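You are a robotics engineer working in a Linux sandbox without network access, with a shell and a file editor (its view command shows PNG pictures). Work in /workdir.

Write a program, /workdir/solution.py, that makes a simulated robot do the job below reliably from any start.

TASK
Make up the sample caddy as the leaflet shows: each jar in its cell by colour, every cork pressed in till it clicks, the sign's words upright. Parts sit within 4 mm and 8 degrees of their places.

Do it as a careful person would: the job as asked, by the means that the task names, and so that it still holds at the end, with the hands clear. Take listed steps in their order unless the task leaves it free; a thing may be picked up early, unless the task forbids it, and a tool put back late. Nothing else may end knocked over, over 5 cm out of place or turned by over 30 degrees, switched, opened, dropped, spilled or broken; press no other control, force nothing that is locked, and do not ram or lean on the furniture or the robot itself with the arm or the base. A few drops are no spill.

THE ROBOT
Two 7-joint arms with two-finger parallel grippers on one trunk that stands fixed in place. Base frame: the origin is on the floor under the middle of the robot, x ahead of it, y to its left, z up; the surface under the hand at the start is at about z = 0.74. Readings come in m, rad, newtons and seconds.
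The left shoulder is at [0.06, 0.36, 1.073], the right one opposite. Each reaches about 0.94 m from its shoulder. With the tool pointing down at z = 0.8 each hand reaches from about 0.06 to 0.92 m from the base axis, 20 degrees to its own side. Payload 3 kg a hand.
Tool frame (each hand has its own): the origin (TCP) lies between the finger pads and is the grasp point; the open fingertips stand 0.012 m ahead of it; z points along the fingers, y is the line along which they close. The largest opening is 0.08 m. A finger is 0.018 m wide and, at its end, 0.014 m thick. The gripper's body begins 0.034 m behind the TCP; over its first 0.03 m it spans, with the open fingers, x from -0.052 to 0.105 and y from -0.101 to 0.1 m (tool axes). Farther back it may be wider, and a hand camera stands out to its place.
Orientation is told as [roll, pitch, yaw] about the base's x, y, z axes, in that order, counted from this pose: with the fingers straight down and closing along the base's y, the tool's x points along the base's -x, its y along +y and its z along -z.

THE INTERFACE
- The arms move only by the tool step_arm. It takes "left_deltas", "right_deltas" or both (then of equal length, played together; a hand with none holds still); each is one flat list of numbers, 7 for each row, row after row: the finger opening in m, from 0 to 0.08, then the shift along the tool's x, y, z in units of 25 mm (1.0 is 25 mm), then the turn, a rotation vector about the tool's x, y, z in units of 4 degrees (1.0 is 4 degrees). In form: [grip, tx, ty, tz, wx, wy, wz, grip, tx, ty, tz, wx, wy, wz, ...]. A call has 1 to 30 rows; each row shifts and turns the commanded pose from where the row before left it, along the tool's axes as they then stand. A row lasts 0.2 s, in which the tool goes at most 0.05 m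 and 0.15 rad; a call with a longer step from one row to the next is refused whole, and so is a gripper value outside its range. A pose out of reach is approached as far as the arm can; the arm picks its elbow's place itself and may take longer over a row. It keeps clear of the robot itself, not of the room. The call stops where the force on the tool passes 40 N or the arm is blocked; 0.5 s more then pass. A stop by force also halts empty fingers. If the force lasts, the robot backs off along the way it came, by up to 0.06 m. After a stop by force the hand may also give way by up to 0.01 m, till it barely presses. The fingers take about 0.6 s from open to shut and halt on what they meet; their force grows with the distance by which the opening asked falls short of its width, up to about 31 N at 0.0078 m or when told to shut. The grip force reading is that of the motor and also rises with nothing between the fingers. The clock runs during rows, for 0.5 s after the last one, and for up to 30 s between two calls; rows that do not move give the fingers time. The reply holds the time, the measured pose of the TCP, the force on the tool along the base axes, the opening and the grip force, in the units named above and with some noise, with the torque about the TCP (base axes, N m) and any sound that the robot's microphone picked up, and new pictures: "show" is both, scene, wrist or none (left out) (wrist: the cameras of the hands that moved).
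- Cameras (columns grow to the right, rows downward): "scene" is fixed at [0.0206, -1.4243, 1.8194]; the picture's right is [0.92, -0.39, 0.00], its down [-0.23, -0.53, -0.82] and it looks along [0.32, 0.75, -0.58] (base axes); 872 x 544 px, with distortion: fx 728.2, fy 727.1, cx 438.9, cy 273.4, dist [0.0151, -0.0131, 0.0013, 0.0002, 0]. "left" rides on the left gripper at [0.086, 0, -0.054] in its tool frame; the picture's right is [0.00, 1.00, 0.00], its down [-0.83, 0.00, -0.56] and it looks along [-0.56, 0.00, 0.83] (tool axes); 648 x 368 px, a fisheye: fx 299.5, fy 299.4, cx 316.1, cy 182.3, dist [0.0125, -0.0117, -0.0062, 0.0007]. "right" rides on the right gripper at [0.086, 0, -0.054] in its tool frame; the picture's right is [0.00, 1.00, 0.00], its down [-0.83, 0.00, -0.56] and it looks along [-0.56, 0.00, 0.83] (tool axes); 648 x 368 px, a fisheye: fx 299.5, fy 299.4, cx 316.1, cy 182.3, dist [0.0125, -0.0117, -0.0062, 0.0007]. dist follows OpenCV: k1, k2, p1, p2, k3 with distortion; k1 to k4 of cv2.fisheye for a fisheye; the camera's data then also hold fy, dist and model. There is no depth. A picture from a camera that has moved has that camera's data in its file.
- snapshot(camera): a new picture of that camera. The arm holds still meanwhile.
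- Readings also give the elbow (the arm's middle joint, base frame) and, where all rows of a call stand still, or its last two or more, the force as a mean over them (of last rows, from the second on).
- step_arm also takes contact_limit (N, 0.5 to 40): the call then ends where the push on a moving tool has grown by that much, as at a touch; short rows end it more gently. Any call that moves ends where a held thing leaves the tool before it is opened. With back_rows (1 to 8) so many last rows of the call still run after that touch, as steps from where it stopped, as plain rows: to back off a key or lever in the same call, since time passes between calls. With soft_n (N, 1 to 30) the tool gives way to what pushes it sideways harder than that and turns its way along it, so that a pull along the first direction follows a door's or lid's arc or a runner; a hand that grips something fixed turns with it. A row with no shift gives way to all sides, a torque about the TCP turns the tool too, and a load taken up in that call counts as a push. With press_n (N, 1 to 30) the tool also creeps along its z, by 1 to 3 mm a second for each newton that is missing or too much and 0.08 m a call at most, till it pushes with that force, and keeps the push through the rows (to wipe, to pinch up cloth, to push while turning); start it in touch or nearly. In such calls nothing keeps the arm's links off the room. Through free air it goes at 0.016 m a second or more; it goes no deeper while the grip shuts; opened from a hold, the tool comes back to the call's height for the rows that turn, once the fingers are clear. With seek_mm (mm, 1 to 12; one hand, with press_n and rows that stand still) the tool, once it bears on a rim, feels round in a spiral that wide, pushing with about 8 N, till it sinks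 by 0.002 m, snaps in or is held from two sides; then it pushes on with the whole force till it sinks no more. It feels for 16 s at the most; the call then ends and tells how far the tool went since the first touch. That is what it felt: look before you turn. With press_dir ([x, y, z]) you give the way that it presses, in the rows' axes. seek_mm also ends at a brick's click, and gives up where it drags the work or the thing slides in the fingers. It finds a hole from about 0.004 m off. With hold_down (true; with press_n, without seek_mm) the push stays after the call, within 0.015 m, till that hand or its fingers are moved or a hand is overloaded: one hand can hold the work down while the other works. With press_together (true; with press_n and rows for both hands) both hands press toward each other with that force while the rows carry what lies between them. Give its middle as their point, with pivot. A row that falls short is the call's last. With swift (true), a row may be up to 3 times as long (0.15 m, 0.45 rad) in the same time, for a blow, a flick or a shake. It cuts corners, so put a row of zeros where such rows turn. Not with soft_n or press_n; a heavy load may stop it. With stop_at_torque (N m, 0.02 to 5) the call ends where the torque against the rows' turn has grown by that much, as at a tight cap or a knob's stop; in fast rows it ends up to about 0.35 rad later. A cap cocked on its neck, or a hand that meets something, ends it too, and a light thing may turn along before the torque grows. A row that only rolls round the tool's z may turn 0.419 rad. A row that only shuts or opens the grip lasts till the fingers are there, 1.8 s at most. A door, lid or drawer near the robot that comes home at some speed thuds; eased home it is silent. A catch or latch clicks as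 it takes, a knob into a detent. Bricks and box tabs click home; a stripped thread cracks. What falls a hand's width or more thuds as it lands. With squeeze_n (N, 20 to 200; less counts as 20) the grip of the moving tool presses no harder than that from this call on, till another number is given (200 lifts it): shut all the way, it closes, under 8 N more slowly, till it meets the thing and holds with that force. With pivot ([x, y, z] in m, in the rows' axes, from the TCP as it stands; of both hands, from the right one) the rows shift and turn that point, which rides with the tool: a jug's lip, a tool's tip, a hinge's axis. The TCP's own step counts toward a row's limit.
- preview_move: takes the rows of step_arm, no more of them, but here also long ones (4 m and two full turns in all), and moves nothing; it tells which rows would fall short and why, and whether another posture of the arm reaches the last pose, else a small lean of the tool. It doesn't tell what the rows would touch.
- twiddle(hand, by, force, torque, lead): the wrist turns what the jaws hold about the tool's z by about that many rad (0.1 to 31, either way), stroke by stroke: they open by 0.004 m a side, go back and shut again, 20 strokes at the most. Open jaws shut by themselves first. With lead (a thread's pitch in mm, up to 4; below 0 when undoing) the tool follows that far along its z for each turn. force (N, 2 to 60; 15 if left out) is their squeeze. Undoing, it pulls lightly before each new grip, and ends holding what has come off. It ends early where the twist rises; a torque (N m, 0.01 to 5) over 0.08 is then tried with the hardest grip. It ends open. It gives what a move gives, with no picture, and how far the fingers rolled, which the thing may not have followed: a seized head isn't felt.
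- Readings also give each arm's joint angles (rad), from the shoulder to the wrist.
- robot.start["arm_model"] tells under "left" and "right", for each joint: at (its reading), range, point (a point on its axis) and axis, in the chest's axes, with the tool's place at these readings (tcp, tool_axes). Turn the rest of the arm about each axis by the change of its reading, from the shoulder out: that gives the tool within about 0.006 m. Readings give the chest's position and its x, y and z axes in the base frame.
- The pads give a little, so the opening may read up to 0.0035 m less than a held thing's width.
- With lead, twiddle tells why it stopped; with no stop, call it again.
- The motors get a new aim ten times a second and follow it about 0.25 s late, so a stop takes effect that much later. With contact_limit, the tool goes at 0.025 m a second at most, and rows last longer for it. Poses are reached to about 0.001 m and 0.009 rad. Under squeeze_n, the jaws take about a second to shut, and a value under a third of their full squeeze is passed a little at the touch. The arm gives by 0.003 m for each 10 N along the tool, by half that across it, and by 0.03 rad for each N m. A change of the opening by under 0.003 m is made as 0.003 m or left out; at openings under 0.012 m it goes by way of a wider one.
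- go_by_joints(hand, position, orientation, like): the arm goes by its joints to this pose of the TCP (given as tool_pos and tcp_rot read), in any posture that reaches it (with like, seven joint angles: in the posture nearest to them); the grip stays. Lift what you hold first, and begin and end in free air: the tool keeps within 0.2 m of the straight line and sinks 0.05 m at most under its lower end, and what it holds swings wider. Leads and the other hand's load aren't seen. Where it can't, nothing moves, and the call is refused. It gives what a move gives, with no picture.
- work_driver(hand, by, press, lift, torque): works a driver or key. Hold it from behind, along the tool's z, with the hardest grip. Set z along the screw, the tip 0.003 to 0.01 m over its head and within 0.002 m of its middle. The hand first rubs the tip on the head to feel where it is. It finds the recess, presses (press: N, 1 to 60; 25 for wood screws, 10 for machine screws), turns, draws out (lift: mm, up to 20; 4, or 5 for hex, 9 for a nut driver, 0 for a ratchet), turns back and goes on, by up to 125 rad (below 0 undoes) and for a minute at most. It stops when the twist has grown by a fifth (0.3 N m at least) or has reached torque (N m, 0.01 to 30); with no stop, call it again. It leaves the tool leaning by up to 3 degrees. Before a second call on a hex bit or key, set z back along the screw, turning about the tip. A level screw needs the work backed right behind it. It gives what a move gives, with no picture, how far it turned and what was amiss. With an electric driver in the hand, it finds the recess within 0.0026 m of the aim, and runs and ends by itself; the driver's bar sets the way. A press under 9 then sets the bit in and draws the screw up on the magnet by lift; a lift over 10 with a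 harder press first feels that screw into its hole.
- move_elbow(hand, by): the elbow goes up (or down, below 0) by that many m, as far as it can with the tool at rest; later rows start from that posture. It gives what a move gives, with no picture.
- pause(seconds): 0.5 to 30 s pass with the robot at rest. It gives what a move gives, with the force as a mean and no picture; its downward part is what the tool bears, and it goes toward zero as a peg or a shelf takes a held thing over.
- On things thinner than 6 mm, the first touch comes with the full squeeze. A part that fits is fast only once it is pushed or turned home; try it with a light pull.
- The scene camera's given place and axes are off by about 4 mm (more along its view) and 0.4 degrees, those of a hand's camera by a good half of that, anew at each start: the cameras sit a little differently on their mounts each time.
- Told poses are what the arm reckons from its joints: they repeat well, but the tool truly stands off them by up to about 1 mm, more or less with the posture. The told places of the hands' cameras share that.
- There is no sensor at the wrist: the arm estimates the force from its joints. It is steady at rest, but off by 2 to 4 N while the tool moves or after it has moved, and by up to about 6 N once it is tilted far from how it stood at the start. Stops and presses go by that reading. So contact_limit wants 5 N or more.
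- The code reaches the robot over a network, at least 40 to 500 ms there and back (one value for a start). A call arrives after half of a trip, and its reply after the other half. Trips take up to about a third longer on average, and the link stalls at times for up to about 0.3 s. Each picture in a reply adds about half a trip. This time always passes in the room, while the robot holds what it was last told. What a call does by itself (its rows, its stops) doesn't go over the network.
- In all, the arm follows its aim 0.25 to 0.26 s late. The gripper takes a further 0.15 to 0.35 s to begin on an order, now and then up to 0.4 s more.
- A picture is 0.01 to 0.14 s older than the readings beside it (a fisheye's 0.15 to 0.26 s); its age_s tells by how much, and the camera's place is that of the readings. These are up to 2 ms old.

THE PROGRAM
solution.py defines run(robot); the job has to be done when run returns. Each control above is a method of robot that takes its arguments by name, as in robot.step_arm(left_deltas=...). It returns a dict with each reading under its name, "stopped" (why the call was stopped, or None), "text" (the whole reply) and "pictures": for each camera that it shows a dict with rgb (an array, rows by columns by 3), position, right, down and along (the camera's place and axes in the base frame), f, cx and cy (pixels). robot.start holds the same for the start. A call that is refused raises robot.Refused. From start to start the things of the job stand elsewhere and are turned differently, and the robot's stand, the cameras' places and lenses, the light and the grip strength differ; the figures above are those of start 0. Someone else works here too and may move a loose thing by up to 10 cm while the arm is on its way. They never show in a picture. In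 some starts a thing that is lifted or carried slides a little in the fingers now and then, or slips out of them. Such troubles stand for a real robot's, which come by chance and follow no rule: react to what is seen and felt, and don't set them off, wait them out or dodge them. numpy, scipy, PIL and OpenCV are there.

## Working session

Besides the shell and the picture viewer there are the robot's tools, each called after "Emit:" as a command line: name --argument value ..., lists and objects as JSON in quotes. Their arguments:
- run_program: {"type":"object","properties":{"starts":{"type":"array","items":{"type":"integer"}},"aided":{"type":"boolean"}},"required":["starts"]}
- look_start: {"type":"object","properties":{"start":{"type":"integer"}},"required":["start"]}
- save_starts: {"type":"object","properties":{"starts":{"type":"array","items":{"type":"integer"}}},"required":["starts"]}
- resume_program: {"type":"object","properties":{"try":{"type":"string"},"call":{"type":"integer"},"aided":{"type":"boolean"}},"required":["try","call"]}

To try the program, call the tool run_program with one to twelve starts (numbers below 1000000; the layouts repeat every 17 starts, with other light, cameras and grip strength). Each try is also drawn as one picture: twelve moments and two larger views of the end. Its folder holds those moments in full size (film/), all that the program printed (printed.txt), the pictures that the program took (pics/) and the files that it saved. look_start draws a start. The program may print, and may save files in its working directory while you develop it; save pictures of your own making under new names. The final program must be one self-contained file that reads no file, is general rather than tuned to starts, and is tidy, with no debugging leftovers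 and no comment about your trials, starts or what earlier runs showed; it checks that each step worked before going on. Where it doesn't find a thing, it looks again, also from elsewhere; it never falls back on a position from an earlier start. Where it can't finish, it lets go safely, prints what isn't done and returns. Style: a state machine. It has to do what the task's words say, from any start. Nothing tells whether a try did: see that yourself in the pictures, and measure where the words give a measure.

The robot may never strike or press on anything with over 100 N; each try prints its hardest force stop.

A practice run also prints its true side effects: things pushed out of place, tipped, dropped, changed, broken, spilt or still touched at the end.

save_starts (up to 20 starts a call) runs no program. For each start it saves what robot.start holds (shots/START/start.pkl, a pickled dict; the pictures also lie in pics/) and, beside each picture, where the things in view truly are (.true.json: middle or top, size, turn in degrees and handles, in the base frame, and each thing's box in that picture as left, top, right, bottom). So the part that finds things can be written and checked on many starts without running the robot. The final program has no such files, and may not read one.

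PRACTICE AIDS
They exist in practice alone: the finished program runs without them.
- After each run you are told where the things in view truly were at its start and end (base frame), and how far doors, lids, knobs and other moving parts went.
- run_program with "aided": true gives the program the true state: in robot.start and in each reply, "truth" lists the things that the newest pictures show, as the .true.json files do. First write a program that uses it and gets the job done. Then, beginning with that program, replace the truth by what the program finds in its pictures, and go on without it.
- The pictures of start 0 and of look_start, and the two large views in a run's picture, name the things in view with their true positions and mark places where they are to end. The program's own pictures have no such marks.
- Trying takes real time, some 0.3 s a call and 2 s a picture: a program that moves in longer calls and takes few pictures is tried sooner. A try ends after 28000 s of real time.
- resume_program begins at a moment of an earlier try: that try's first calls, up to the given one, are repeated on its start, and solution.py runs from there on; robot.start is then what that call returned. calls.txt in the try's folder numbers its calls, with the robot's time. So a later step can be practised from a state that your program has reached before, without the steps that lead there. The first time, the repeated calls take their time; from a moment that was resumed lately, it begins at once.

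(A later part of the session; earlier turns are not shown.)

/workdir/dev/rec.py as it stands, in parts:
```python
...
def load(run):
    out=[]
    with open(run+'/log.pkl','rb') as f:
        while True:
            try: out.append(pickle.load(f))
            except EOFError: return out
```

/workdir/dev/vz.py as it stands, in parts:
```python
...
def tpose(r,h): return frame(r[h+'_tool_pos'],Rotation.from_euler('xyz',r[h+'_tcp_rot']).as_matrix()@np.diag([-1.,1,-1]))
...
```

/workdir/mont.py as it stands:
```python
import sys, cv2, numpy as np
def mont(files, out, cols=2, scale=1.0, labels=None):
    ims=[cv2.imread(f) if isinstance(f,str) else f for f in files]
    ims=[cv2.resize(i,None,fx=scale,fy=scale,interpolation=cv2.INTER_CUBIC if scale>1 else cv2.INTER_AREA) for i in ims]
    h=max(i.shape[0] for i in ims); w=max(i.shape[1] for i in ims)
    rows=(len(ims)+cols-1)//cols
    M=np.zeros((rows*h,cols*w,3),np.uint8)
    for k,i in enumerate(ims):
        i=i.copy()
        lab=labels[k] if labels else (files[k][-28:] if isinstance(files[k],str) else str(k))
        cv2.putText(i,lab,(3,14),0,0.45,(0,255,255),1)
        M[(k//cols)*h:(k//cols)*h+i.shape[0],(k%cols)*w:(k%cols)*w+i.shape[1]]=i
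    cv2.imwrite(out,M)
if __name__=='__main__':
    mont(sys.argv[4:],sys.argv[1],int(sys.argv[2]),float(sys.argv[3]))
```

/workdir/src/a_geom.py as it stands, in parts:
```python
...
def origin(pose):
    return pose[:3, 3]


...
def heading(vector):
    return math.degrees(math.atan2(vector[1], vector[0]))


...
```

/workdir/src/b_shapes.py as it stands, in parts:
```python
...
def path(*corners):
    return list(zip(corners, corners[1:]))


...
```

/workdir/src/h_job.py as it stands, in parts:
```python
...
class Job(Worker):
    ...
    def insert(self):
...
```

Emit:
run_program --starts '[0,2,4,5,9,11,13,16]' --aided true

```text
start 0: the program ran to its end; ended at 284 s after 79 calls; force stops 0; side effects: none; picture: runs/011_start0/film.png
truly, at the start (base frame, m): sample caddy middle [0.655, -0.043, 0.762], turned 12.0 degrees; long divider middle [0.791, -0.272, 0.768], turned -90.0 degrees; short divider middle [0.746, -0.272, 0.768], turned -90.0 degrees; short divider middle [0.701, -0.272, 0.768], turned -90.0 degrees; sample jar middle [0.624, 0.237, 0.778], turned -80.0 degrees; sample jar middle [0.709, 0.365, 0.778], turned 70.0 degrees; sample jar middle [0.61, 0.387, 0.778], turned -141.0 degrees; sample jar middle [0.736, 0.165, 0.778], turned -16.0 degrees; sample jar middle [0.535, 0.061, 0.761], turned 175.0 degrees; sample jar middle [0.751, 0.258, 0.778], turned -90.0 degrees; sample spoon middle [0.786, -0.422, 0.802], turned -90.0 degrees; header sign middle [0.836, -0.272, 0.805], turned -90.0 degrees; cork stopper middle [0.411, -0.385, 0.751], turned 25.0 degrees; cork stopper middle [0.894, -0.286, 0.756], turned 64.0 degrees; cork stopper middle [0.458, -0.023, 0.751], turned -99.0 degrees; cork stopper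 middle [0.819, -0.081, 0.751], turned 173.0 degrees
truly, at the end (base frame, m): sample caddy middle [0.419, 0.122, 0.762], turned -90.0 degrees; long divider middle [0.791, -0.272, 0.768], turned -90.0 degrees; short divider middle [0.746, -0.272, 0.768], turned -90.0 degrees; short divider middle [0.701, -0.272, 0.768], turned -90.0 degrees; sample jar middle [0.624, 0.237, 0.778], turned -80.0 degrees; sample jar middle [0.709, 0.365, 0.778], turned 70.0 degrees; sample jar middle [0.61, 0.387, 0.778], turned -141.0 degrees; sample jar middle [0.736, 0.165, 0.778], turned -16.0 degrees; sample jar middle [0.535, 0.061, 0.761], turned 175.0 degrees; sample jar middle [0.751, 0.258, 0.778], turned -90.0 degrees; sample spoon middle [0.786, -0.422, 0.802], turned -90.0 degrees; header sign middle [0.836, -0.272, 0.805], turned -90.0 degrees; cork stopper middle [0.411, -0.385, 0.751], turned 25.0 degrees; cork stopper middle [0.894, -0.286, 0.756], turned 64.0 degrees; cork stopper middle [0.458, -0.023, 0.751], turned -99.0 degrees; cork stopper middle [0.819, -0.081, 0.751], turned 173.0 degrees
Giving up: stopped in row 6 (left hand): the arm was blocked (forearm on something outside); the commanded pose is now the measured one.
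Not done: long divider, first short divider, second short divider, red jar, yellow jar, green jar, blue jar, orange jar, purple jar, cork of the red jar, cork of the yellow jar, cork of the green jar, cork of the blue jar, cork of the orange jar, cork of the purple jar, spoon, sign

start 2: the program ran to its end; ended at 212 s after 105 calls; force stops 0; side effects: caddy header is still touched; picture: runs/011_start2/film.png
truly, at the start (base frame, m): sample caddy middle [0.662, 0.06, 0.762], turned 152.0 degrees; long divider middle [0.791, -0.172, 0.768], turned -90.0 degrees; short divider middle [0.746, -0.172, 0.768], turned -90.0 degrees; short divider middle [0.701, -0.172, 0.768], turned -90.0 degrees; sample jar middle [0.57, 0.373, 0.778], turned 122.0 degrees; sample jar middle [0.821, 0.401, 0.778], turned 174.0 degrees; sample jar middle [0.641, 0.448, 0.778], turned -90.0 degrees; sample jar middle [0.795, 0.268, 0.778], turned 177.0 degrees; sample jar middle [0.667, 0.215, 0.778], turned 78.0 degrees; sample jar middle [0.748, 0.333, 0.778], turned 79.0 degrees; sample spoon middle [0.786, -0.322, 0.802], turned -90.0 degrees; header sign middle [0.836, -0.172, 0.805], turned -90.0 degrees; cork stopper middle [0.394, -0.05, 0.751], turned 69.0 degrees; cork stopper middle [0.482, -0.058, 0.751], turned 15.0 degrees; cork stopper middle [0.68, -0.368, 0.759], turned 34.0 degrees; cork stopper middle [0.541, -0.302, 0.759], turned 156.0 degrees
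truly, at the end (base frame, m): sample caddy middle [0.431, 0.098, 0.762], turned -90.0 degrees; long divider middle [0.423, 0.114, 0.789], turned -90.0 degrees; short divider middle [0.746, -0.172, 0.768], turned -90.0 degrees; short divider middle [0.701, -0.172, 0.768], turned -90.0 degrees; sample jar middle [0.57, 0.373, 0.778], turned 122.0 degrees; sample jar middle [0.821, 0.401, 0.778], turned 174.0 degrees; sample jar middle [0.641, 0.448, 0.778], turned -90.0 degrees; sample jar middle [0.795, 0.268, 0.778], turned 177.0 degrees; sample jar middle [0.667, 0.215, 0.778], turned 78.0 degrees; sample jar middle [0.748, 0.333, 0.778], turned 79.0 degrees; sample spoon middle [0.786, -0.322, 0.802], turned -90.0 degrees; header sign middle [0.4, 0.38, 0.963], turned -60.0 degrees; cork stopper middle [0.394, -0.05, 0.751], turned 69.0 degrees; cork stopper middle [0.482, -0.058, 0.751], turned 15.0 degrees; cork stopper middle [0.68, -0.368, 0.759], turned 34.0 degrees; cork stopper middle [0.541, -0.302, 0.759], turned 156.0 degrees
Giving up: the long divider is not home.
Not done: long divider, first short divider, second short divider, red jar, yellow jar, green jar, blue jar, orange jar, purple jar, cork of the red jar, cork of the yellow jar, cork of the green jar, cork of the blue jar, cork of the orange jar, cork of the purple jar, spoon, sign

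start 4: the program ran to its end; ended at 309 s after 136 calls; force stops 0; side effects: caddy red is still touched; caddy header is still touched; picture: runs/011_start4/film.png
truly, at the start (base frame, m): sample caddy middle [0.763, 0.05, 0.762], turned 167.0 degrees; long divider middle [0.841, -0.172, 0.768], turned -90.0 degrees; short divider middle [0.796, -0.172, 0.768], turned -90.0 degrees; short divider middle [0.751, -0.172, 0.768], turned -90.0 degrees; sample jar middle [0.634, 0.38, 0.778], turned -81.0 degrees; sample jar middle [0.809, 0.474, 0.778], turned 23.0 degrees; sample jar middle [0.727, 0.555, 0.761], turned 172.0 degrees; sample jar middle [0.801, 0.268, 0.778], turned -90.0 degrees; sample jar middle [0.594, 0.266, 0.778], turned -113.0 degrees; sample jar middle [0.821, 0.38, 0.778], turned 34.0 degrees; sample spoon middle [0.836, -0.322, 0.802], turned -90.0 degrees; header sign middle [0.886, -0.172, 0.805], turned -90.0 degrees; cork stopper middle [0.42, -0.154, 0.751], turned -174.0 degrees; cork stopper middle [0.551, -0.003, 0.751], turned 147.0 degrees; cork stopper middle [0.892, -0.368, 0.759], turned -153.0 degrees; cork stopper middle [0.655, -0.111, 0.759], turned 50.0 degrees
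truly, at the end (base frame, m): sample caddy middle [0.432, 0.001, 0.762], turned -90.0 degrees; long divider middle [0.424, 0.018, 0.774], turned -90.0 degrees; short divider middle [0.425, -0.007, 0.774], turned -180.0 degrees; short divider middle [0.424, 0.042, 0.774], turned -180.0 degrees; sample jar middle [0.634, 0.38, 0.778], turned -81.0 degrees; sample jar middle [0.809, 0.474, 0.778], turned 23.0 degrees; sample jar middle [0.4, 0.38, 1.019], turned 172.0 degrees; sample jar middle [0.801, 0.268, 0.778], turned -90.0 degrees; sample jar middle [0.594, 0.266, 0.778], turned -113.0 degrees; sample jar middle [0.821, 0.38, 0.778], turned 34.0 degrees; sample spoon middle [0.791, -0.321, 0.802], turned -89.0 degrees; header sign middle [0.404, -0.374, 0.972], turned -120.0 degrees; cork stopper middle [0.42, -0.154, 0.751], turned -174.0 degrees; cork stopper middle [0.551, -0.003, 0.751], turned 147.0 degrees; cork stopper middle [0.848, -0.367, 0.759], turned -152.0 degrees; cork stopper middle [0.609, -0.111, 0.759], turned 51.0 degrees
Giving up: stopped in row 3 (left hand): the arm was blocked (forearm on something outside); the commanded pose is now the measured one.
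Not done: red jar, yellow jar, green jar, blue jar, orange jar, purple jar, cork of the red jar, cork of the yellow jar, cork of the green jar, cork of the blue jar, cork of the orange jar, cork of the purple jar, spoon, sign

start 5: the program ran to its end; ended at 1089 s after 403 calls; force stops 0; side effects: caddy header is still touched; picture: runs/011_start5/film.png
truly, at the start (base frame, m): sample caddy middle [0.714, 0.015, 0.762], turned -33.0 degrees; long divider middle [0.791, -0.222, 0.768], turned -90.0 degrees; short divider middle [0.746, -0.222, 0.768], turned -90.0 degrees; short divider middle [0.701, -0.222, 0.768], turned -90.0 degrees; sample jar middle [0.598, 0.286, 0.778], turned -26.0 degrees; sample jar middle [0.741, 0.454, 0.778], turned 84.0 degrees; sample jar middle [0.624, 0.45, 0.778], turned 85.0 degrees; sample jar middle [0.8, 0.214, 0.778], turned -100.0 degrees; sample jar middle [0.625, 0.164, 0.778], turned 96.0 degrees; sample jar middle [0.801, 0.28, 0.778], turned 12.0 degrees; sample spoon middle [0.786, -0.372, 0.802], turned -90.0 degrees; header sign middle [0.836, -0.222, 0.805], turned -90.0 degrees; cork stopper middle [0.608, -0.293, 0.759], turned -142.0 degrees; cork stopper middle [0.626, -0.139, 0.759], turned -7.0 degrees; cork stopper middle [0.884, -0.381, 0.756], turned -93.0 degrees; cork stopper middle [0.512, -0.176, 0.751], turned 86.0 degrees
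truly, at the end (base frame, m): sample caddy middle [0.431, 0.002, 0.762], turned -90.0 degrees; long divider middle [0.423, 0.018, 0.774], turned -90.0 degrees; short divider middle [0.423, -0.007, 0.774], turned -180.0 degrees; short divider middle [0.423, 0.042, 0.774], turned -180.0 degrees; sample jar middle [0.448, 0.066, 0.784], turned -23.0 degrees; sample jar middle [0.447, 0.019, 0.784], turned 83.0 degrees; sample jar middle [0.447, -0.032, 0.784], turned 83.0 degrees; sample jar middle [0.398, 0.067, 0.784], turned -100.0 degrees; sample jar middle [0.397, 0.018, 0.784], turned 97.0 degrees; sample jar middle [0.398, -0.032, 0.784], turned 11.0 degrees; sample spoon middle [0.787, -0.372, 0.802], turned -90.0 degrees; header sign middle [0.401, 0.379, 0.964], turned -60.0 degrees; cork stopper middle [0.398, -0.032, 0.816], turned -142.0 degrees; cork stopper middle [0.447, 0.019, 0.816], turned -7.0 degrees; cork stopper middle [0.884, -0.381, 0.756], turned -93.0 degrees; cork stopper middle [0.447, -0.032, 0.816], turned 101.0 degrees
Giving up: the cork of the purple jar is out of reach.
Not done: cork of the purple jar, spoon, sign

start 9: the program ran to its end; ended at 387 s after 90 calls; force stops 0; side effects: none; picture: runs/011_start9/film.png
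truly, at the start (base frame, m): sample caddy middle [0.746, -0.032, 0.762], turned -90.0 degrees; long divider middle [0.841, -0.272, 0.768], turned -90.0 degrees; short divider middle [0.796, -0.272, 0.768], turned -90.0 degrees; short divider middle [0.751, -0.272, 0.768], turned -90.0 degrees; sample jar middle [0.625, 0.254, 0.778], turned 168.0 degrees; sample jar middle [0.8, 0.399, 0.778], turned -17.0 degrees; sample jar middle [0.67, 0.468, 0.77], turned 172.0 degrees; sample jar middle [0.829, 0.146, 0.778], turned 63.0 degrees; sample jar middle [0.73, 0.165, 0.778], turned 111.0 degrees; sample jar middle [0.846, 0.242, 0.778], turned -138.0 degrees; sample spoon middle [0.836, -0.422, 0.802], turned -90.0 degrees; header sign middle [0.886, -0.272, 0.805], turned -90.0 degrees; cork stopper middle [0.673, -0.297, 0.759], turned -19.0 degrees; cork stopper middle [0.865, -0.044, 0.751], turned -156.0 degrees; cork stopper middle [0.562, -0.122, 0.751], turned -117.0 degrees; cork stopper middle [0.683, -0.533, 0.751], turned -9.0 degrees
truly, at the end (base frame, m): sample caddy middle [0.428, 0.004, 0.762], turned -89.0 degrees; long divider middle [0.841, -0.272, 0.768], turned -90.0 degrees; short divider middle [0.796, -0.272, 0.768], turned -90.0 degrees; short divider middle [0.751, -0.272, 0.768], turned -90.0 degrees; sample jar middle [0.625, 0.254, 0.778], turned 168.0 degrees; sample jar middle [0.8, 0.399, 0.778], turned -17.0 degrees; sample jar middle [0.67, 0.468, 0.77], turned 172.0 degrees; sample jar middle [0.829, 0.146, 0.778], turned 63.0 degrees; sample jar middle [0.73, 0.165, 0.778], turned 111.0 degrees; sample jar middle [0.846, 0.242, 0.778], turned -138.0 degrees; sample spoon middle [0.836, -0.422, 0.802], turned -90.0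 degrees; header sign middle [0.886, -0.272, 0.805], turned -90.0 degrees; cork stopper middle [0.673, -0.297, 0.759], turned -19.0 degrees; cork stopper middle [0.865, -0.044, 0.751], turned -156.0 degrees; cork stopper middle [0.562, -0.122, 0.751], turned -117.0 degrees; cork stopper middle [0.683, -0.533, 0.751], turned -9.0 degrees
Giving up: the looks at the caddy disagree.
Not done: long divider, first short divider, second short divider, red jar, yellow jar, green jar, blue jar, orange jar, purple jar, cork of the red jar, cork of the yellow jar, cork of the green jar, cork of the blue jar, cork of the orange jar, cork of the purple jar, spoon, sign

start 11: the program ran to its end; ended at 357 s after 136 calls; force stops 0; side effects: caddy header is still touched; picture: runs/011_start11/film.png
truly, at the start (base frame, m): sample caddy middle [0.709, 0.06, 0.762], turned -5.0 degrees; long divider middle [0.841, -0.222, 0.768], turned -90.0 degrees; short divider middle [0.796, -0.222, 0.768], turned -90.0 degrees; short divider middle [0.751, -0.222, 0.768], turned -90.0 degrees; sample jar middle [0.647, 0.377, 0.778], turned -122.0 degrees; sample jar middle [0.854, 0.44, 0.778], turned 133.0 degrees; sample jar middle [0.628, 0.472, 0.775], turned -163.0 degrees; sample jar middle [0.792, 0.18, 0.778], turned -97.0 degrees; sample jar middle [0.61, 0.277, 0.778], turned 101.0 degrees; sample jar middle [0.811, 0.31, 0.778], turned 83.0 degrees; sample spoon middle [0.836, -0.372, 0.802], turned -90.0 degrees; header sign middle [0.886, -0.222, 0.805], turned -90.0 degrees; cork stopper middle [0.771, -0.402, 0.759], turned 70.0 degrees; cork stopper middle [0.547, -0.224, 0.751], turned 116.0 degrees; cork stopper middle [0.794, -0.47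, 0.751], turned -32.0 degrees; cork stopper middle [0.568, 0.124, 0.751], turned 167.0 degrees
truly, at the end (base frame, m): sample caddy middle [0.431, 0.001, 0.762], turned -90.0 degrees; long divider middle [0.423, 0.017, 0.774], turned -90.0 degrees; short divider middle [0.423, -0.008, 0.774], turned -180.0 degrees; short divider middle [0.423, 0.042, 0.774], turned -180.0 degrees; sample jar middle [0.647, 0.377, 0.778], turned -122.0 degrees; sample jar middle [0.854, 0.44, 0.778], turned 133.0 degrees; sample jar middle [0.628, 0.472, 0.775], turned -163.0 degrees; sample jar middle [0.792, 0.18, 0.778], turned -97.0 degrees; sample jar middle [0.61, 0.277, 0.778], turned 101.0 degrees; sample jar middle [0.811, 0.31, 0.778], turned 83.0 degrees; sample spoon middle [0.789, -0.371, 0.802], turned -90.0 degrees; header sign middle [0.399, -0.379, 0.967], turned -120.0 degrees; cork stopper middle [0.724, -0.401, 0.759], turned 70.0 degrees; cork stopper middle [0.521, -0.223, 0.751], turned 117.0 degrees; cork stopper middle [0.794, -0.47, 0.751], turned -32.0 degrees; cork stopper middle [0.568, 0.124, 0.751], turned 167.0 degrees
Giving up: stopped in row 2 (left hand): the arm was blocked (forearm on something outside); the commanded pose is now the measured one.
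Not done: red jar, yellow jar, green jar, blue jar, orange jar, purple jar, cork of the red jar, cork of the yellow jar, cork of the green jar, cork of the blue jar, cork of the orange jar, cork of the purple jar, spoon, sign

start 13: the program ran to its end; ended at 835 s after 338 calls; force stops 0; side effects: none; picture: runs/011_start13/film.png
truly, at the start (base frame, m): sample caddy middle [0.707, 0.112, 0.762], turned 49.0 degrees; long divider middle [0.791, -0.122, 0.768], turned -90.0 degrees; short divider middle [0.746, -0.122, 0.768], turned -90.0 degrees; short divider middle [0.701, -0.122, 0.768], turned -90.0 degrees; sample jar middle [0.532, 0.363, 0.778], turned -5.0 degrees; sample jar middle [0.751, 0.498, 0.778], turned -90.0 degrees; sample jar middle [0.554, 0.54, 0.778], turned 77.0 degrees; sample jar middle [0.762, 0.286, 0.778], turned -55.0 degrees; sample jar middle [0.688, 0.344, 0.778], turned -94.0 degrees; sample jar middle [0.749, 0.42, 0.778], turned 52.0 degrees; sample spoon middle [0.786, -0.272, 0.802], turned -90.0 degrees; header sign middle [0.836, -0.122, 0.805], turned -90.0 degrees; cork stopper middle [0.621, -0.246, 0.759], turned -17.0 degrees; cork stopper middle [0.623, -0.317, 0.759], turned -49.0 degrees; cork stopper middle [0.489, -0.026, 0.751], turned 119.0 degrees; cork stopper middle [0.488, 0.188, 0.751], turned -175.0 degrees
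truly, at the end (base frame, m): sample caddy middle [0.428, -0.176, 0.762], turned -90.0 degrees; long divider middle [0.42, -0.16, 0.774], turned -90.0 degrees; short divider middle [0.42, -0.185, 0.774], turned 180.0 degrees; short divider middle [0.421, -0.135, 0.774], turned 180.0 degrees; sample jar middle [0.447, -0.111, 0.784], turned -6.0 degrees; sample jar middle [0.445, -0.161, 0.784], turned -90.0 degrees; sample jar middle [0.446, -0.209, 0.784], turned 77.0 degrees; sample jar middle [0.397, -0.111, 0.784], turned -55.0 degrees; sample jar middle [0.396, -0.162, 0.784], turned -98.0 degrees; sample jar middle [0.396, -0.208, 0.784], turned 35.0 degrees; sample spoon middle [0.787, -0.272, 0.802], turned -90.0 degrees; header sign middle [0.632, 0.239, 0.748], turned 30.0 degrees; cork stopper middle [0.396, -0.162, 0.816], turned -17.0 degrees; cork stopper middle [0.396, -0.208, 0.816], turned -49.0 degrees; cork stopper middle [0.446, -0.209, 0.816], turned 29.0 degrees; cork stopper middle [0.445, -0.161, 0.816], turned -179.0 degrees
Giving up: the cork of the purple jar is not found.
Not done: cork of the purple jar, spoon, sign

start 16: the program ran to its end; ended at 614 s after 312 calls; force stops 0; side effects: caddy header is still touched; picture: runs/011_start16/film.png
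truly, at the start (base frame, m): sample caddy middle [0.776, 0.095, 0.762], turned 178.0 degrees; long divider middle [0.891, -0.172, 0.768], turned -90.0 degrees; short divider middle [0.846, -0.172, 0.768], turned -90.0 degrees; short divider middle [0.801, -0.172, 0.768], turned -90.0 degrees; sample jar middle [0.681, 0.358, 0.778], turned -77.0 degrees; sample jar middle [0.851, 0.507, 0.778], turned 47.0 degrees; sample jar middle [0.65, 0.429, 0.778], turned 81.0 degrees; sample jar middle [0.838, 0.235, 0.778], turned -2.0 degrees; sample jar middle [0.675, 0.247, 0.778], turned 9.0 degrees; sample jar middle [0.851, 0.358, 0.778], turned -90.0 degrees; sample spoon middle [0.886, -0.322, 0.802], turned -90.0 degrees; header sign middle [0.936, -0.172, 0.805], turned -90.0 degrees; cork stopper middle [0.648, -0.131, 0.759], turned 127.0 degrees; cork stopper middle [0.782, -0.304, 0.759], turned 72.0 degrees; cork stopper middle [0.544, -0.064, 0.751], turned 105.0 degrees; cork stopper middle [0.665, -0.045, 0.756], turned 179.0 degrees
truly, at the end (base frame, m): sample caddy middle [0.457, 0.09, 0.762], turned -90.0 degrees; long divider middle [0.449, 0.106, 0.774], turned -90.0 degrees; short divider middle [0.449, 0.082, 0.774], turned 180.0 degrees; short divider middle [0.45, 0.131, 0.774], turned 180.0 degrees; sample jar middle [0.474, 0.156, 0.784], turned -77.0 degrees; sample jar middle [0.474, 0.107, 0.784], turned 46.0 degrees; sample jar middle [0.474, 0.057, 0.784], turned 80.0 degrees; sample jar middle [0.426, 0.155, 0.784], turned -2.0 degrees; sample jar middle [0.425, 0.107, 0.784], turned 9.0 degrees; sample jar middle [0.424, 0.057, 0.784], turned -91.0 degrees; sample spoon middle [0.791, -0.32, 0.802], turned -89.0 degrees; header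 sign middle [0.511, 0.393, 0.944], turned 35.0 degrees; cork stopper middle [0.424, 0.057, 0.816], turned 127.0 degrees; cork stopper middle [0.687, -0.304, 0.759], turned 73.0 degrees; cork stopper middle [0.474, 0.057, 0.816], turned 70.0 degrees; cork stopper middle [0.474, 0.156, 0.816], turned 27.0 degrees
EXC ValueError: not enough values to unpack (expected 3, got 0)
```

```bash
cd /workdir; for s in 0 2 4 5 9 11 13 16; do echo "## $s"; grep -h 'TROUBLE' runs/011_start$s/log.txt | cut -c1-150 | awk '{k=$0; sub(/^\[[^]]*\]/,"",k); if(k!=p) print; p=k}' | head -12; done; grep -A14 Traceback runs/011_start16/log.txt | tail -8
```

```text
## 0
[ 21  67.5 c8] TROUBLE the looks at the caddy disagree
[ 27  90.6 c15] TROUBLE stopped in row 11 (left hand): the arm was blocked (forearm on something outside); the commanded pose is now the measured one
[ 39 137.0 c22] TROUBLE the looks at the caddy disagree
[ 45 159.0 c28] TROUBLE stopped in row 5 (left hand): the arm was blocked; the commanded pose is now the measured one
[ 50 179.1 c35] TROUBLE stopped in row 10 (left hand): the arm was blocked; the commanded pose is now the measured one
[ 62 227.0 c43] TROUBLE the looks at the caddy disagree
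[ 68 246.6 c49] TROUBLE stopped in row 7 (left hand): the arm was blocked (forearm on something outside); the commanded pose is now the measured one
[ 73 264.6 c55] TROUBLE stopped in row 3 (left hand): the arm was blocked (forearm on something outside); the commanded pose is now the measured one
[ 78 282.6 c61] TROUBLE stopped in row 6 (left hand): the arm was blocked (forearm on something outside); the commanded pose is now the measured one
[ 79 284.3 c61] TROUBLE stopped in row 2 (left hand): the arm was blocked (forearm on something outside); the commanded pose is now the measured one
## 2
[ 56 131.9 c10] TROUBLE the long divider is not home
## 4
[119 264.0 c13] TROUBLE stopped in row 17 (left hand): the arm was blocked (forearm on something outside); the commanded pose is now the measured one
[121 269.3 c13] TROUBLE stopped in row 3 (left hand): the arm was blocked (forearm on something outside); the commanded pose is now the measured one
[127 284.4 c15] TROUBLE stopped in row 4 (left hand): the arm was blocked (forearm on something outside); the commanded pose is now the measured one
[133 299.0 c16] TROUBLE stopped in row 3 (left hand): the arm was blocked (forearm on something outside); the commanded pose is now the measured one
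## 5
[ 21  64.6 c8] TROUBLE the looks at the caddy disagree
[156 362.2 c27] TROUBLE the green jar is not where it was
[242 531.0 c44] TROUBLE the cork of the yellow jar is not where it was
[245 542.1 c45] TROUBLE the cork of the yellow jar offers no grip
[247 548.7 c45] TROUBLE the cork of the yellow jar is not where it was
[286 624.2 c58] TROUBLE the cork of the blue jar is out of reach
[293 655.8 c69] TROUBLE the cork of the blue jar offers no grip
[295 662.4 c70] TROUBLE the cork of the blue jar is not where it was
[303 702.3 c85] TROUBLE the cork of the blue jar offers no grip
[323 744.0 c86] TROUBLE the cork of the orange jar is not where it was
[330 772.1 c98] TROUBLE the cork of the orange jar is out of reach
[354 834.9 c115] TROUBLE the cork of the purple jar is out of reach
## 9
[ 17  56.2 c7] TROUBLE the looks at the caddy disagree
## 11
[115 299.7 c11] TROUBLE stopped in row 14 (left hand): the arm was blocked (forearm on something outside); the commanded pose is now the measured one
[117 305.4 c12] TROUBLE stopped in row 4 (left hand): the arm was blocked; the commanded pose is now the measured one
[121 317.4 c12] TROUBLE stopped in row 6 (left hand): the arm was blocked (forearm on something outside); the commanded pose is now the measured one
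[125 329.0 c13] TROUBLE stopped in row 7 (left hand): the arm was blocked (forearm on something outside); the commanded pose is now the measured one
[127 332.9 c13] TROUBLE stopped in row 2 (left hand): the arm was blocked (forearm on something outside); the commanded pose is now the measured one
[129 338.7 c14] TROUBLE stopped in row 3 (left hand): the arm was blocked; the commanded pose is now the measured one
[131 344.6 c14] TROUBLE stopped in row 4 (left hand): the arm was blocked; the commanded pose is now the measured one
[135 353.7 c14] TROUBLE stopped in row 2 (left hand): the arm was blocked (forearm on something outside); the commanded pose is now the measured one
## 13
[148 321.3 c14] TROUBLE the blue jar has slipped out of the fingers
[171 372.6 c17] TROUBLE the orange jar has slipped out of the fingers
[304 648.7 c40] TROUBLE the cork of the purple jar is out of reach
[317 710.5 c80] TROUBLE the cork of the purple jar is not found
[321 735.3 c96] TROUBLE the cork of the purple jar is out of reach
[325 761.6 c109] TROUBLE the cork of the purple jar is not found
[328 781.4 c110] TROUBLE the sign has slipped out of the fingers
[332 792.2 c123] TROUBLE the cork of the purple jar is not found
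## 16
[303 578.9 c37] TROUBLE the cork of the purple jar is out of reach
    r=f(*a,**k)
  File "solution.py", line 1572, in find
    found = find_corks(views, scene.area, scene.bodies() + scene.room[1:])
  File "solution.py", line 1730, in g
    r=f(*a,**k)
  File "solution.py", line 699, in find_corks
    score, pose = best(find_round(CORK, TILTS[CORK], spot, near, 0.008, others))
                       ~~~~~~~~~~^^^^^^^^^^^^^^^^^^^^^^^^^^^^^^^^^^^^^^^^^^^^^^
```

```bash
cd /workdir; cat > /tmp/t.py <<'E'
exec(open('/workdir/dev/vz.py').read())
for run,rng in (('011_start0',range(17,30)),('011_start4',range(114,122)),('011_start11',range(111,118))):
    L=load('/workdir/runs/'+run); print(run)
    for i in rng:
        n,k,r,t=L[i]
        if 'left_deltas' in k:
            P=tpose(r,'left'); print(i,np.round(origin(P),3),'z',np.round(P[:3,2],2),'yaw %.0f'%heading(-P[:3,0]),'elbow',r['left_elbow'],r['left_joint angles'],'STOP' if r['stopped'] else '')
E
python3 /tmp/t.py; python3 - <<'E'
import sys; sys.path.insert(0,'/workdir/dev')
from rec import load
L=load('/workdir/runs/011_start13')
for i in (148,171,328): print(L[i][2]['stopped'],'|',[l for l in L[i][2]['text'].split('\n') if 'heard' in l])
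print(L[0][2]['arm_model']['left'])
E
```

```text
011_start0
19 [0.412 0.119 0.881] z [-0.  0. -1.] yaw -150 elbow [0.1301, 0.3111, 1.3881] [0.819, 0.01, -0.216, 2.642, 0.002, 0.49, -2.018] 
20 [0.422 0.115 0.881] z [-0. -0. -1.] yaw -75 elbow [0.1359, 0.3051, 1.3861] [0.806, 0.037, -0.209, 2.608, 0.019, 0.501, -0.728] 
21 [0.429 0.125 0.881] z [ 0.  0. -1.] yaw 10 elbow [0.1372, 0.3081, 1.3861] [0.798, 0.035, -0.227, 2.609, 0.014, 0.496, 0.733] 
22 [0.428 0.125 0.931] z [ 0.  0. -1.] yaw 10 elbow [0.1079, 0.338, 1.3949] [0.785, -0.098, -0.22, 2.592, -0.037, 0.642, 0.77] 
23 [0.44 0.12 1.03] z [-0.43  0.   -0.9 ] yaw -0 elbow [0.1299, 0.325, 1.3899] [0.761, -0.016, -0.279, 2.159, 0.195, 1.396, 0.407] 
24 [0.66  0.119 1.03 ] z [-0.43  0.   -0.9 ] yaw -0 elbow [0.2919, 0.2421, 1.27] [0.592, 0.681, -0.393, 1.185, 0.342, 1.752, 0.213] 
25 [0.66 0.4  1.03] z [-0.43  0.   -0.9 ] yaw -0 elbow [0.2849, 0.322, 1.3058] [0.353, 0.545, -0.536, 1.442, 0.192, 1.662, -0.204] 
26 [0.44  0.4   1.029] z [-0.42  0.   -0.91] yaw -0 elbow [0.083, 0.3989, 1.397] [0.513, -0.213, -0.574, 2.337, -0.131, 1.428, 0.019] 
27 [0.402 0.38  1.02 ] z [-0.02  0.01 -1.  ] yaw -58 elbow [-0.041, 0.4808, 1.3589] [0.567, -0.695, -0.621, 2.744, -0.447, 1.058, -0.703] STOP
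28 [0.521 0.121 1.   ] z [-0.17 -0.12 -0.98] yaw 35 elbow [0.1488, 0.3142, 1.3841] [0.721, 0.058, -0.298, 2.175, 0.23, 1.033, 0.904] 
29 [0.721 0.122 1.001] z [-0.17 -0.12 -0.98] yaw 35 elbow [0.2929, 0.2521, 1.2751] [0.541, 0.66, -0.339, 1.306, 0.374, 1.363, 0.759] 
011_start4
114 [0.734 0.55  0.858] z [-0. -0. -1.] yaw -39 elbow [0.355, 0.2939, 1.1959] [0.445, 1.03, -0.97, 1.517, 0.916, 1.103, -1.41] 
115 [0.729 0.566 0.822] z [-0.04 -0.17 -0.98] yaw -100 elbow [0.3639, 0.355, 1.193] [0.197, 0.997, -0.726, 1.421, 0.845, 1.143, -2.492] 
116 [0.727 0.561 0.792] z [-0.03 -0.16 -0.99] yaw -99 elbow [0.3689, 0.3481, 1.179] [0.216, 1.044, -0.726, 1.435, 0.885, 1.091, -2.496] 
117 [0.726 0.556 0.763] z [-0.03 -0.16 -0.99] yaw -99 elbow [0.3729, 0.3491, 1.1651] [0.202, 1.084, -0.689, 1.424, 0.899, 1.049, -2.499] 
118 [0.726 0.556 0.763] z [-0.03 -0.16 -0.99] yaw -99 elbow [0.3729, 0.3491, 1.1651] [0.202, 1.084, -0.689, 1.424, 0.899, 1.049, -2.499] 
119 [0.447 0.269 0.802] z [ 0.82  0.47 -0.33] yaw -148 elbow [-0.0482, 0.0571, 1.018] [2.091, 1.555, -0.757, 2.436, 2.274, -0.166, -3.161] STOP
120 [0.447 0.27  0.851] z [ 0.82  0.47 -0.33] yaw -148 elbow [-0.058, 0.0559, 1.054] [2.133, 1.459, -0.848, 2.55, 2.189, -0.138, -3.173] 
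121 [0.448 0.271 0.82 ] z [ 0.81  0.48 -0.33] yaw -149 elbow [-0.0521, 0.0559, 1.0322] [2.103, 1.515, -0.777, 2.494, 2.176, -0.152, -3.094] STOP
011_start11
112 [0.46  0.031 1.009] z [ 0.   -0.5  -0.87] yaw -90 elbow [0.1329, 0.3779, 1.391] [1.674, -0.211, -1.042, 2.471, 0.494, 0.515, -1.356] 
113 [0.46  0.061 1.061] z [ 0.   -0.5  -0.87] yaw -90 elbow [0.1141, 0.436, 1.386] [1.443, -0.38, -0.873, 2.482, 0.246, 0.628, -1.182] 
115 [0.617 0.475 0.874] z [ 0.   -0.34 -0.94] yaw -90 elbow [0.216, 0.522, 1.31] [2.063, -0.565, -2.314, 2.082, -0.112, 0.771, -1.805] STOP
116 [0.616 0.475 0.924] z [-0.   -0.34 -0.94] yaw -90 elbow [0.1971, 0.505, 1.332] [1.998, -0.469, -2.238, 2.072, -0.044, 0.864, -1.824] 
117 [0.627 0.501 0.865] z [ 0.   -0.32 -0.95] yaw -90 elbow [0.2268, 0.5218, 1.302] [2.133, -0.585, -2.414, 2.016, -0.098, 0.785, -1.848] STOP
stopped in row 6 (left hand): the held thing left the tool; the commanded pose is now the measured one | []
stopped in row 4 (left hand): the held thing left the tool; the commanded pose is now the measured one | []
stopped in row 5 (left hand): the held thing left the tool; the commanded pose is now the measured one | ['heard: thud']
{'at': [0.12008, -0.14853, 0.10681, 2.29458, 0.01902, 0.99466, 0.21677], 'range': [[-2.86234, 2.86234], [-1.72788, 1.72788], [-2.86234, 2.86234], [0.10472, 3.03687], [-2.86234, 2.86234], [-0.57596, 3.12414], [-3.64774, 2.07694]], 'point': [[0.06, 0.36, 0.0], [0.06, 0.36, 0.0], [0.0135, 0.3656, 0.3125], [0.093, 0.3472, 0.3247], [0.4512, 0.2672, 0.1847], [0.4512, 0.2672, 0.1847], [0.5372, 0.2483, 0.0777]], 'axis': [[0.0, 0.0, -1.0], [0.1199, 0.9928, 0.0], [0.147, -0.0177, -0.989], [0.2238, 0.9745, 0.0158], [-0.8193, 0.1794, 0.5446], [0.2137, 0.9769, -0.0002], [-0.0001, 0.0003, 1.0]], 'slides': [False, False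, False, False, False, False, False], 'tcp': [0.5372, 0.2483, -0.0223], 'tool_axes': [[-1.0, -0.0014, -0.0001], [-0.0014, 1.0, -0.0002], [0.0001, -0.0003, -1.0]]}
```

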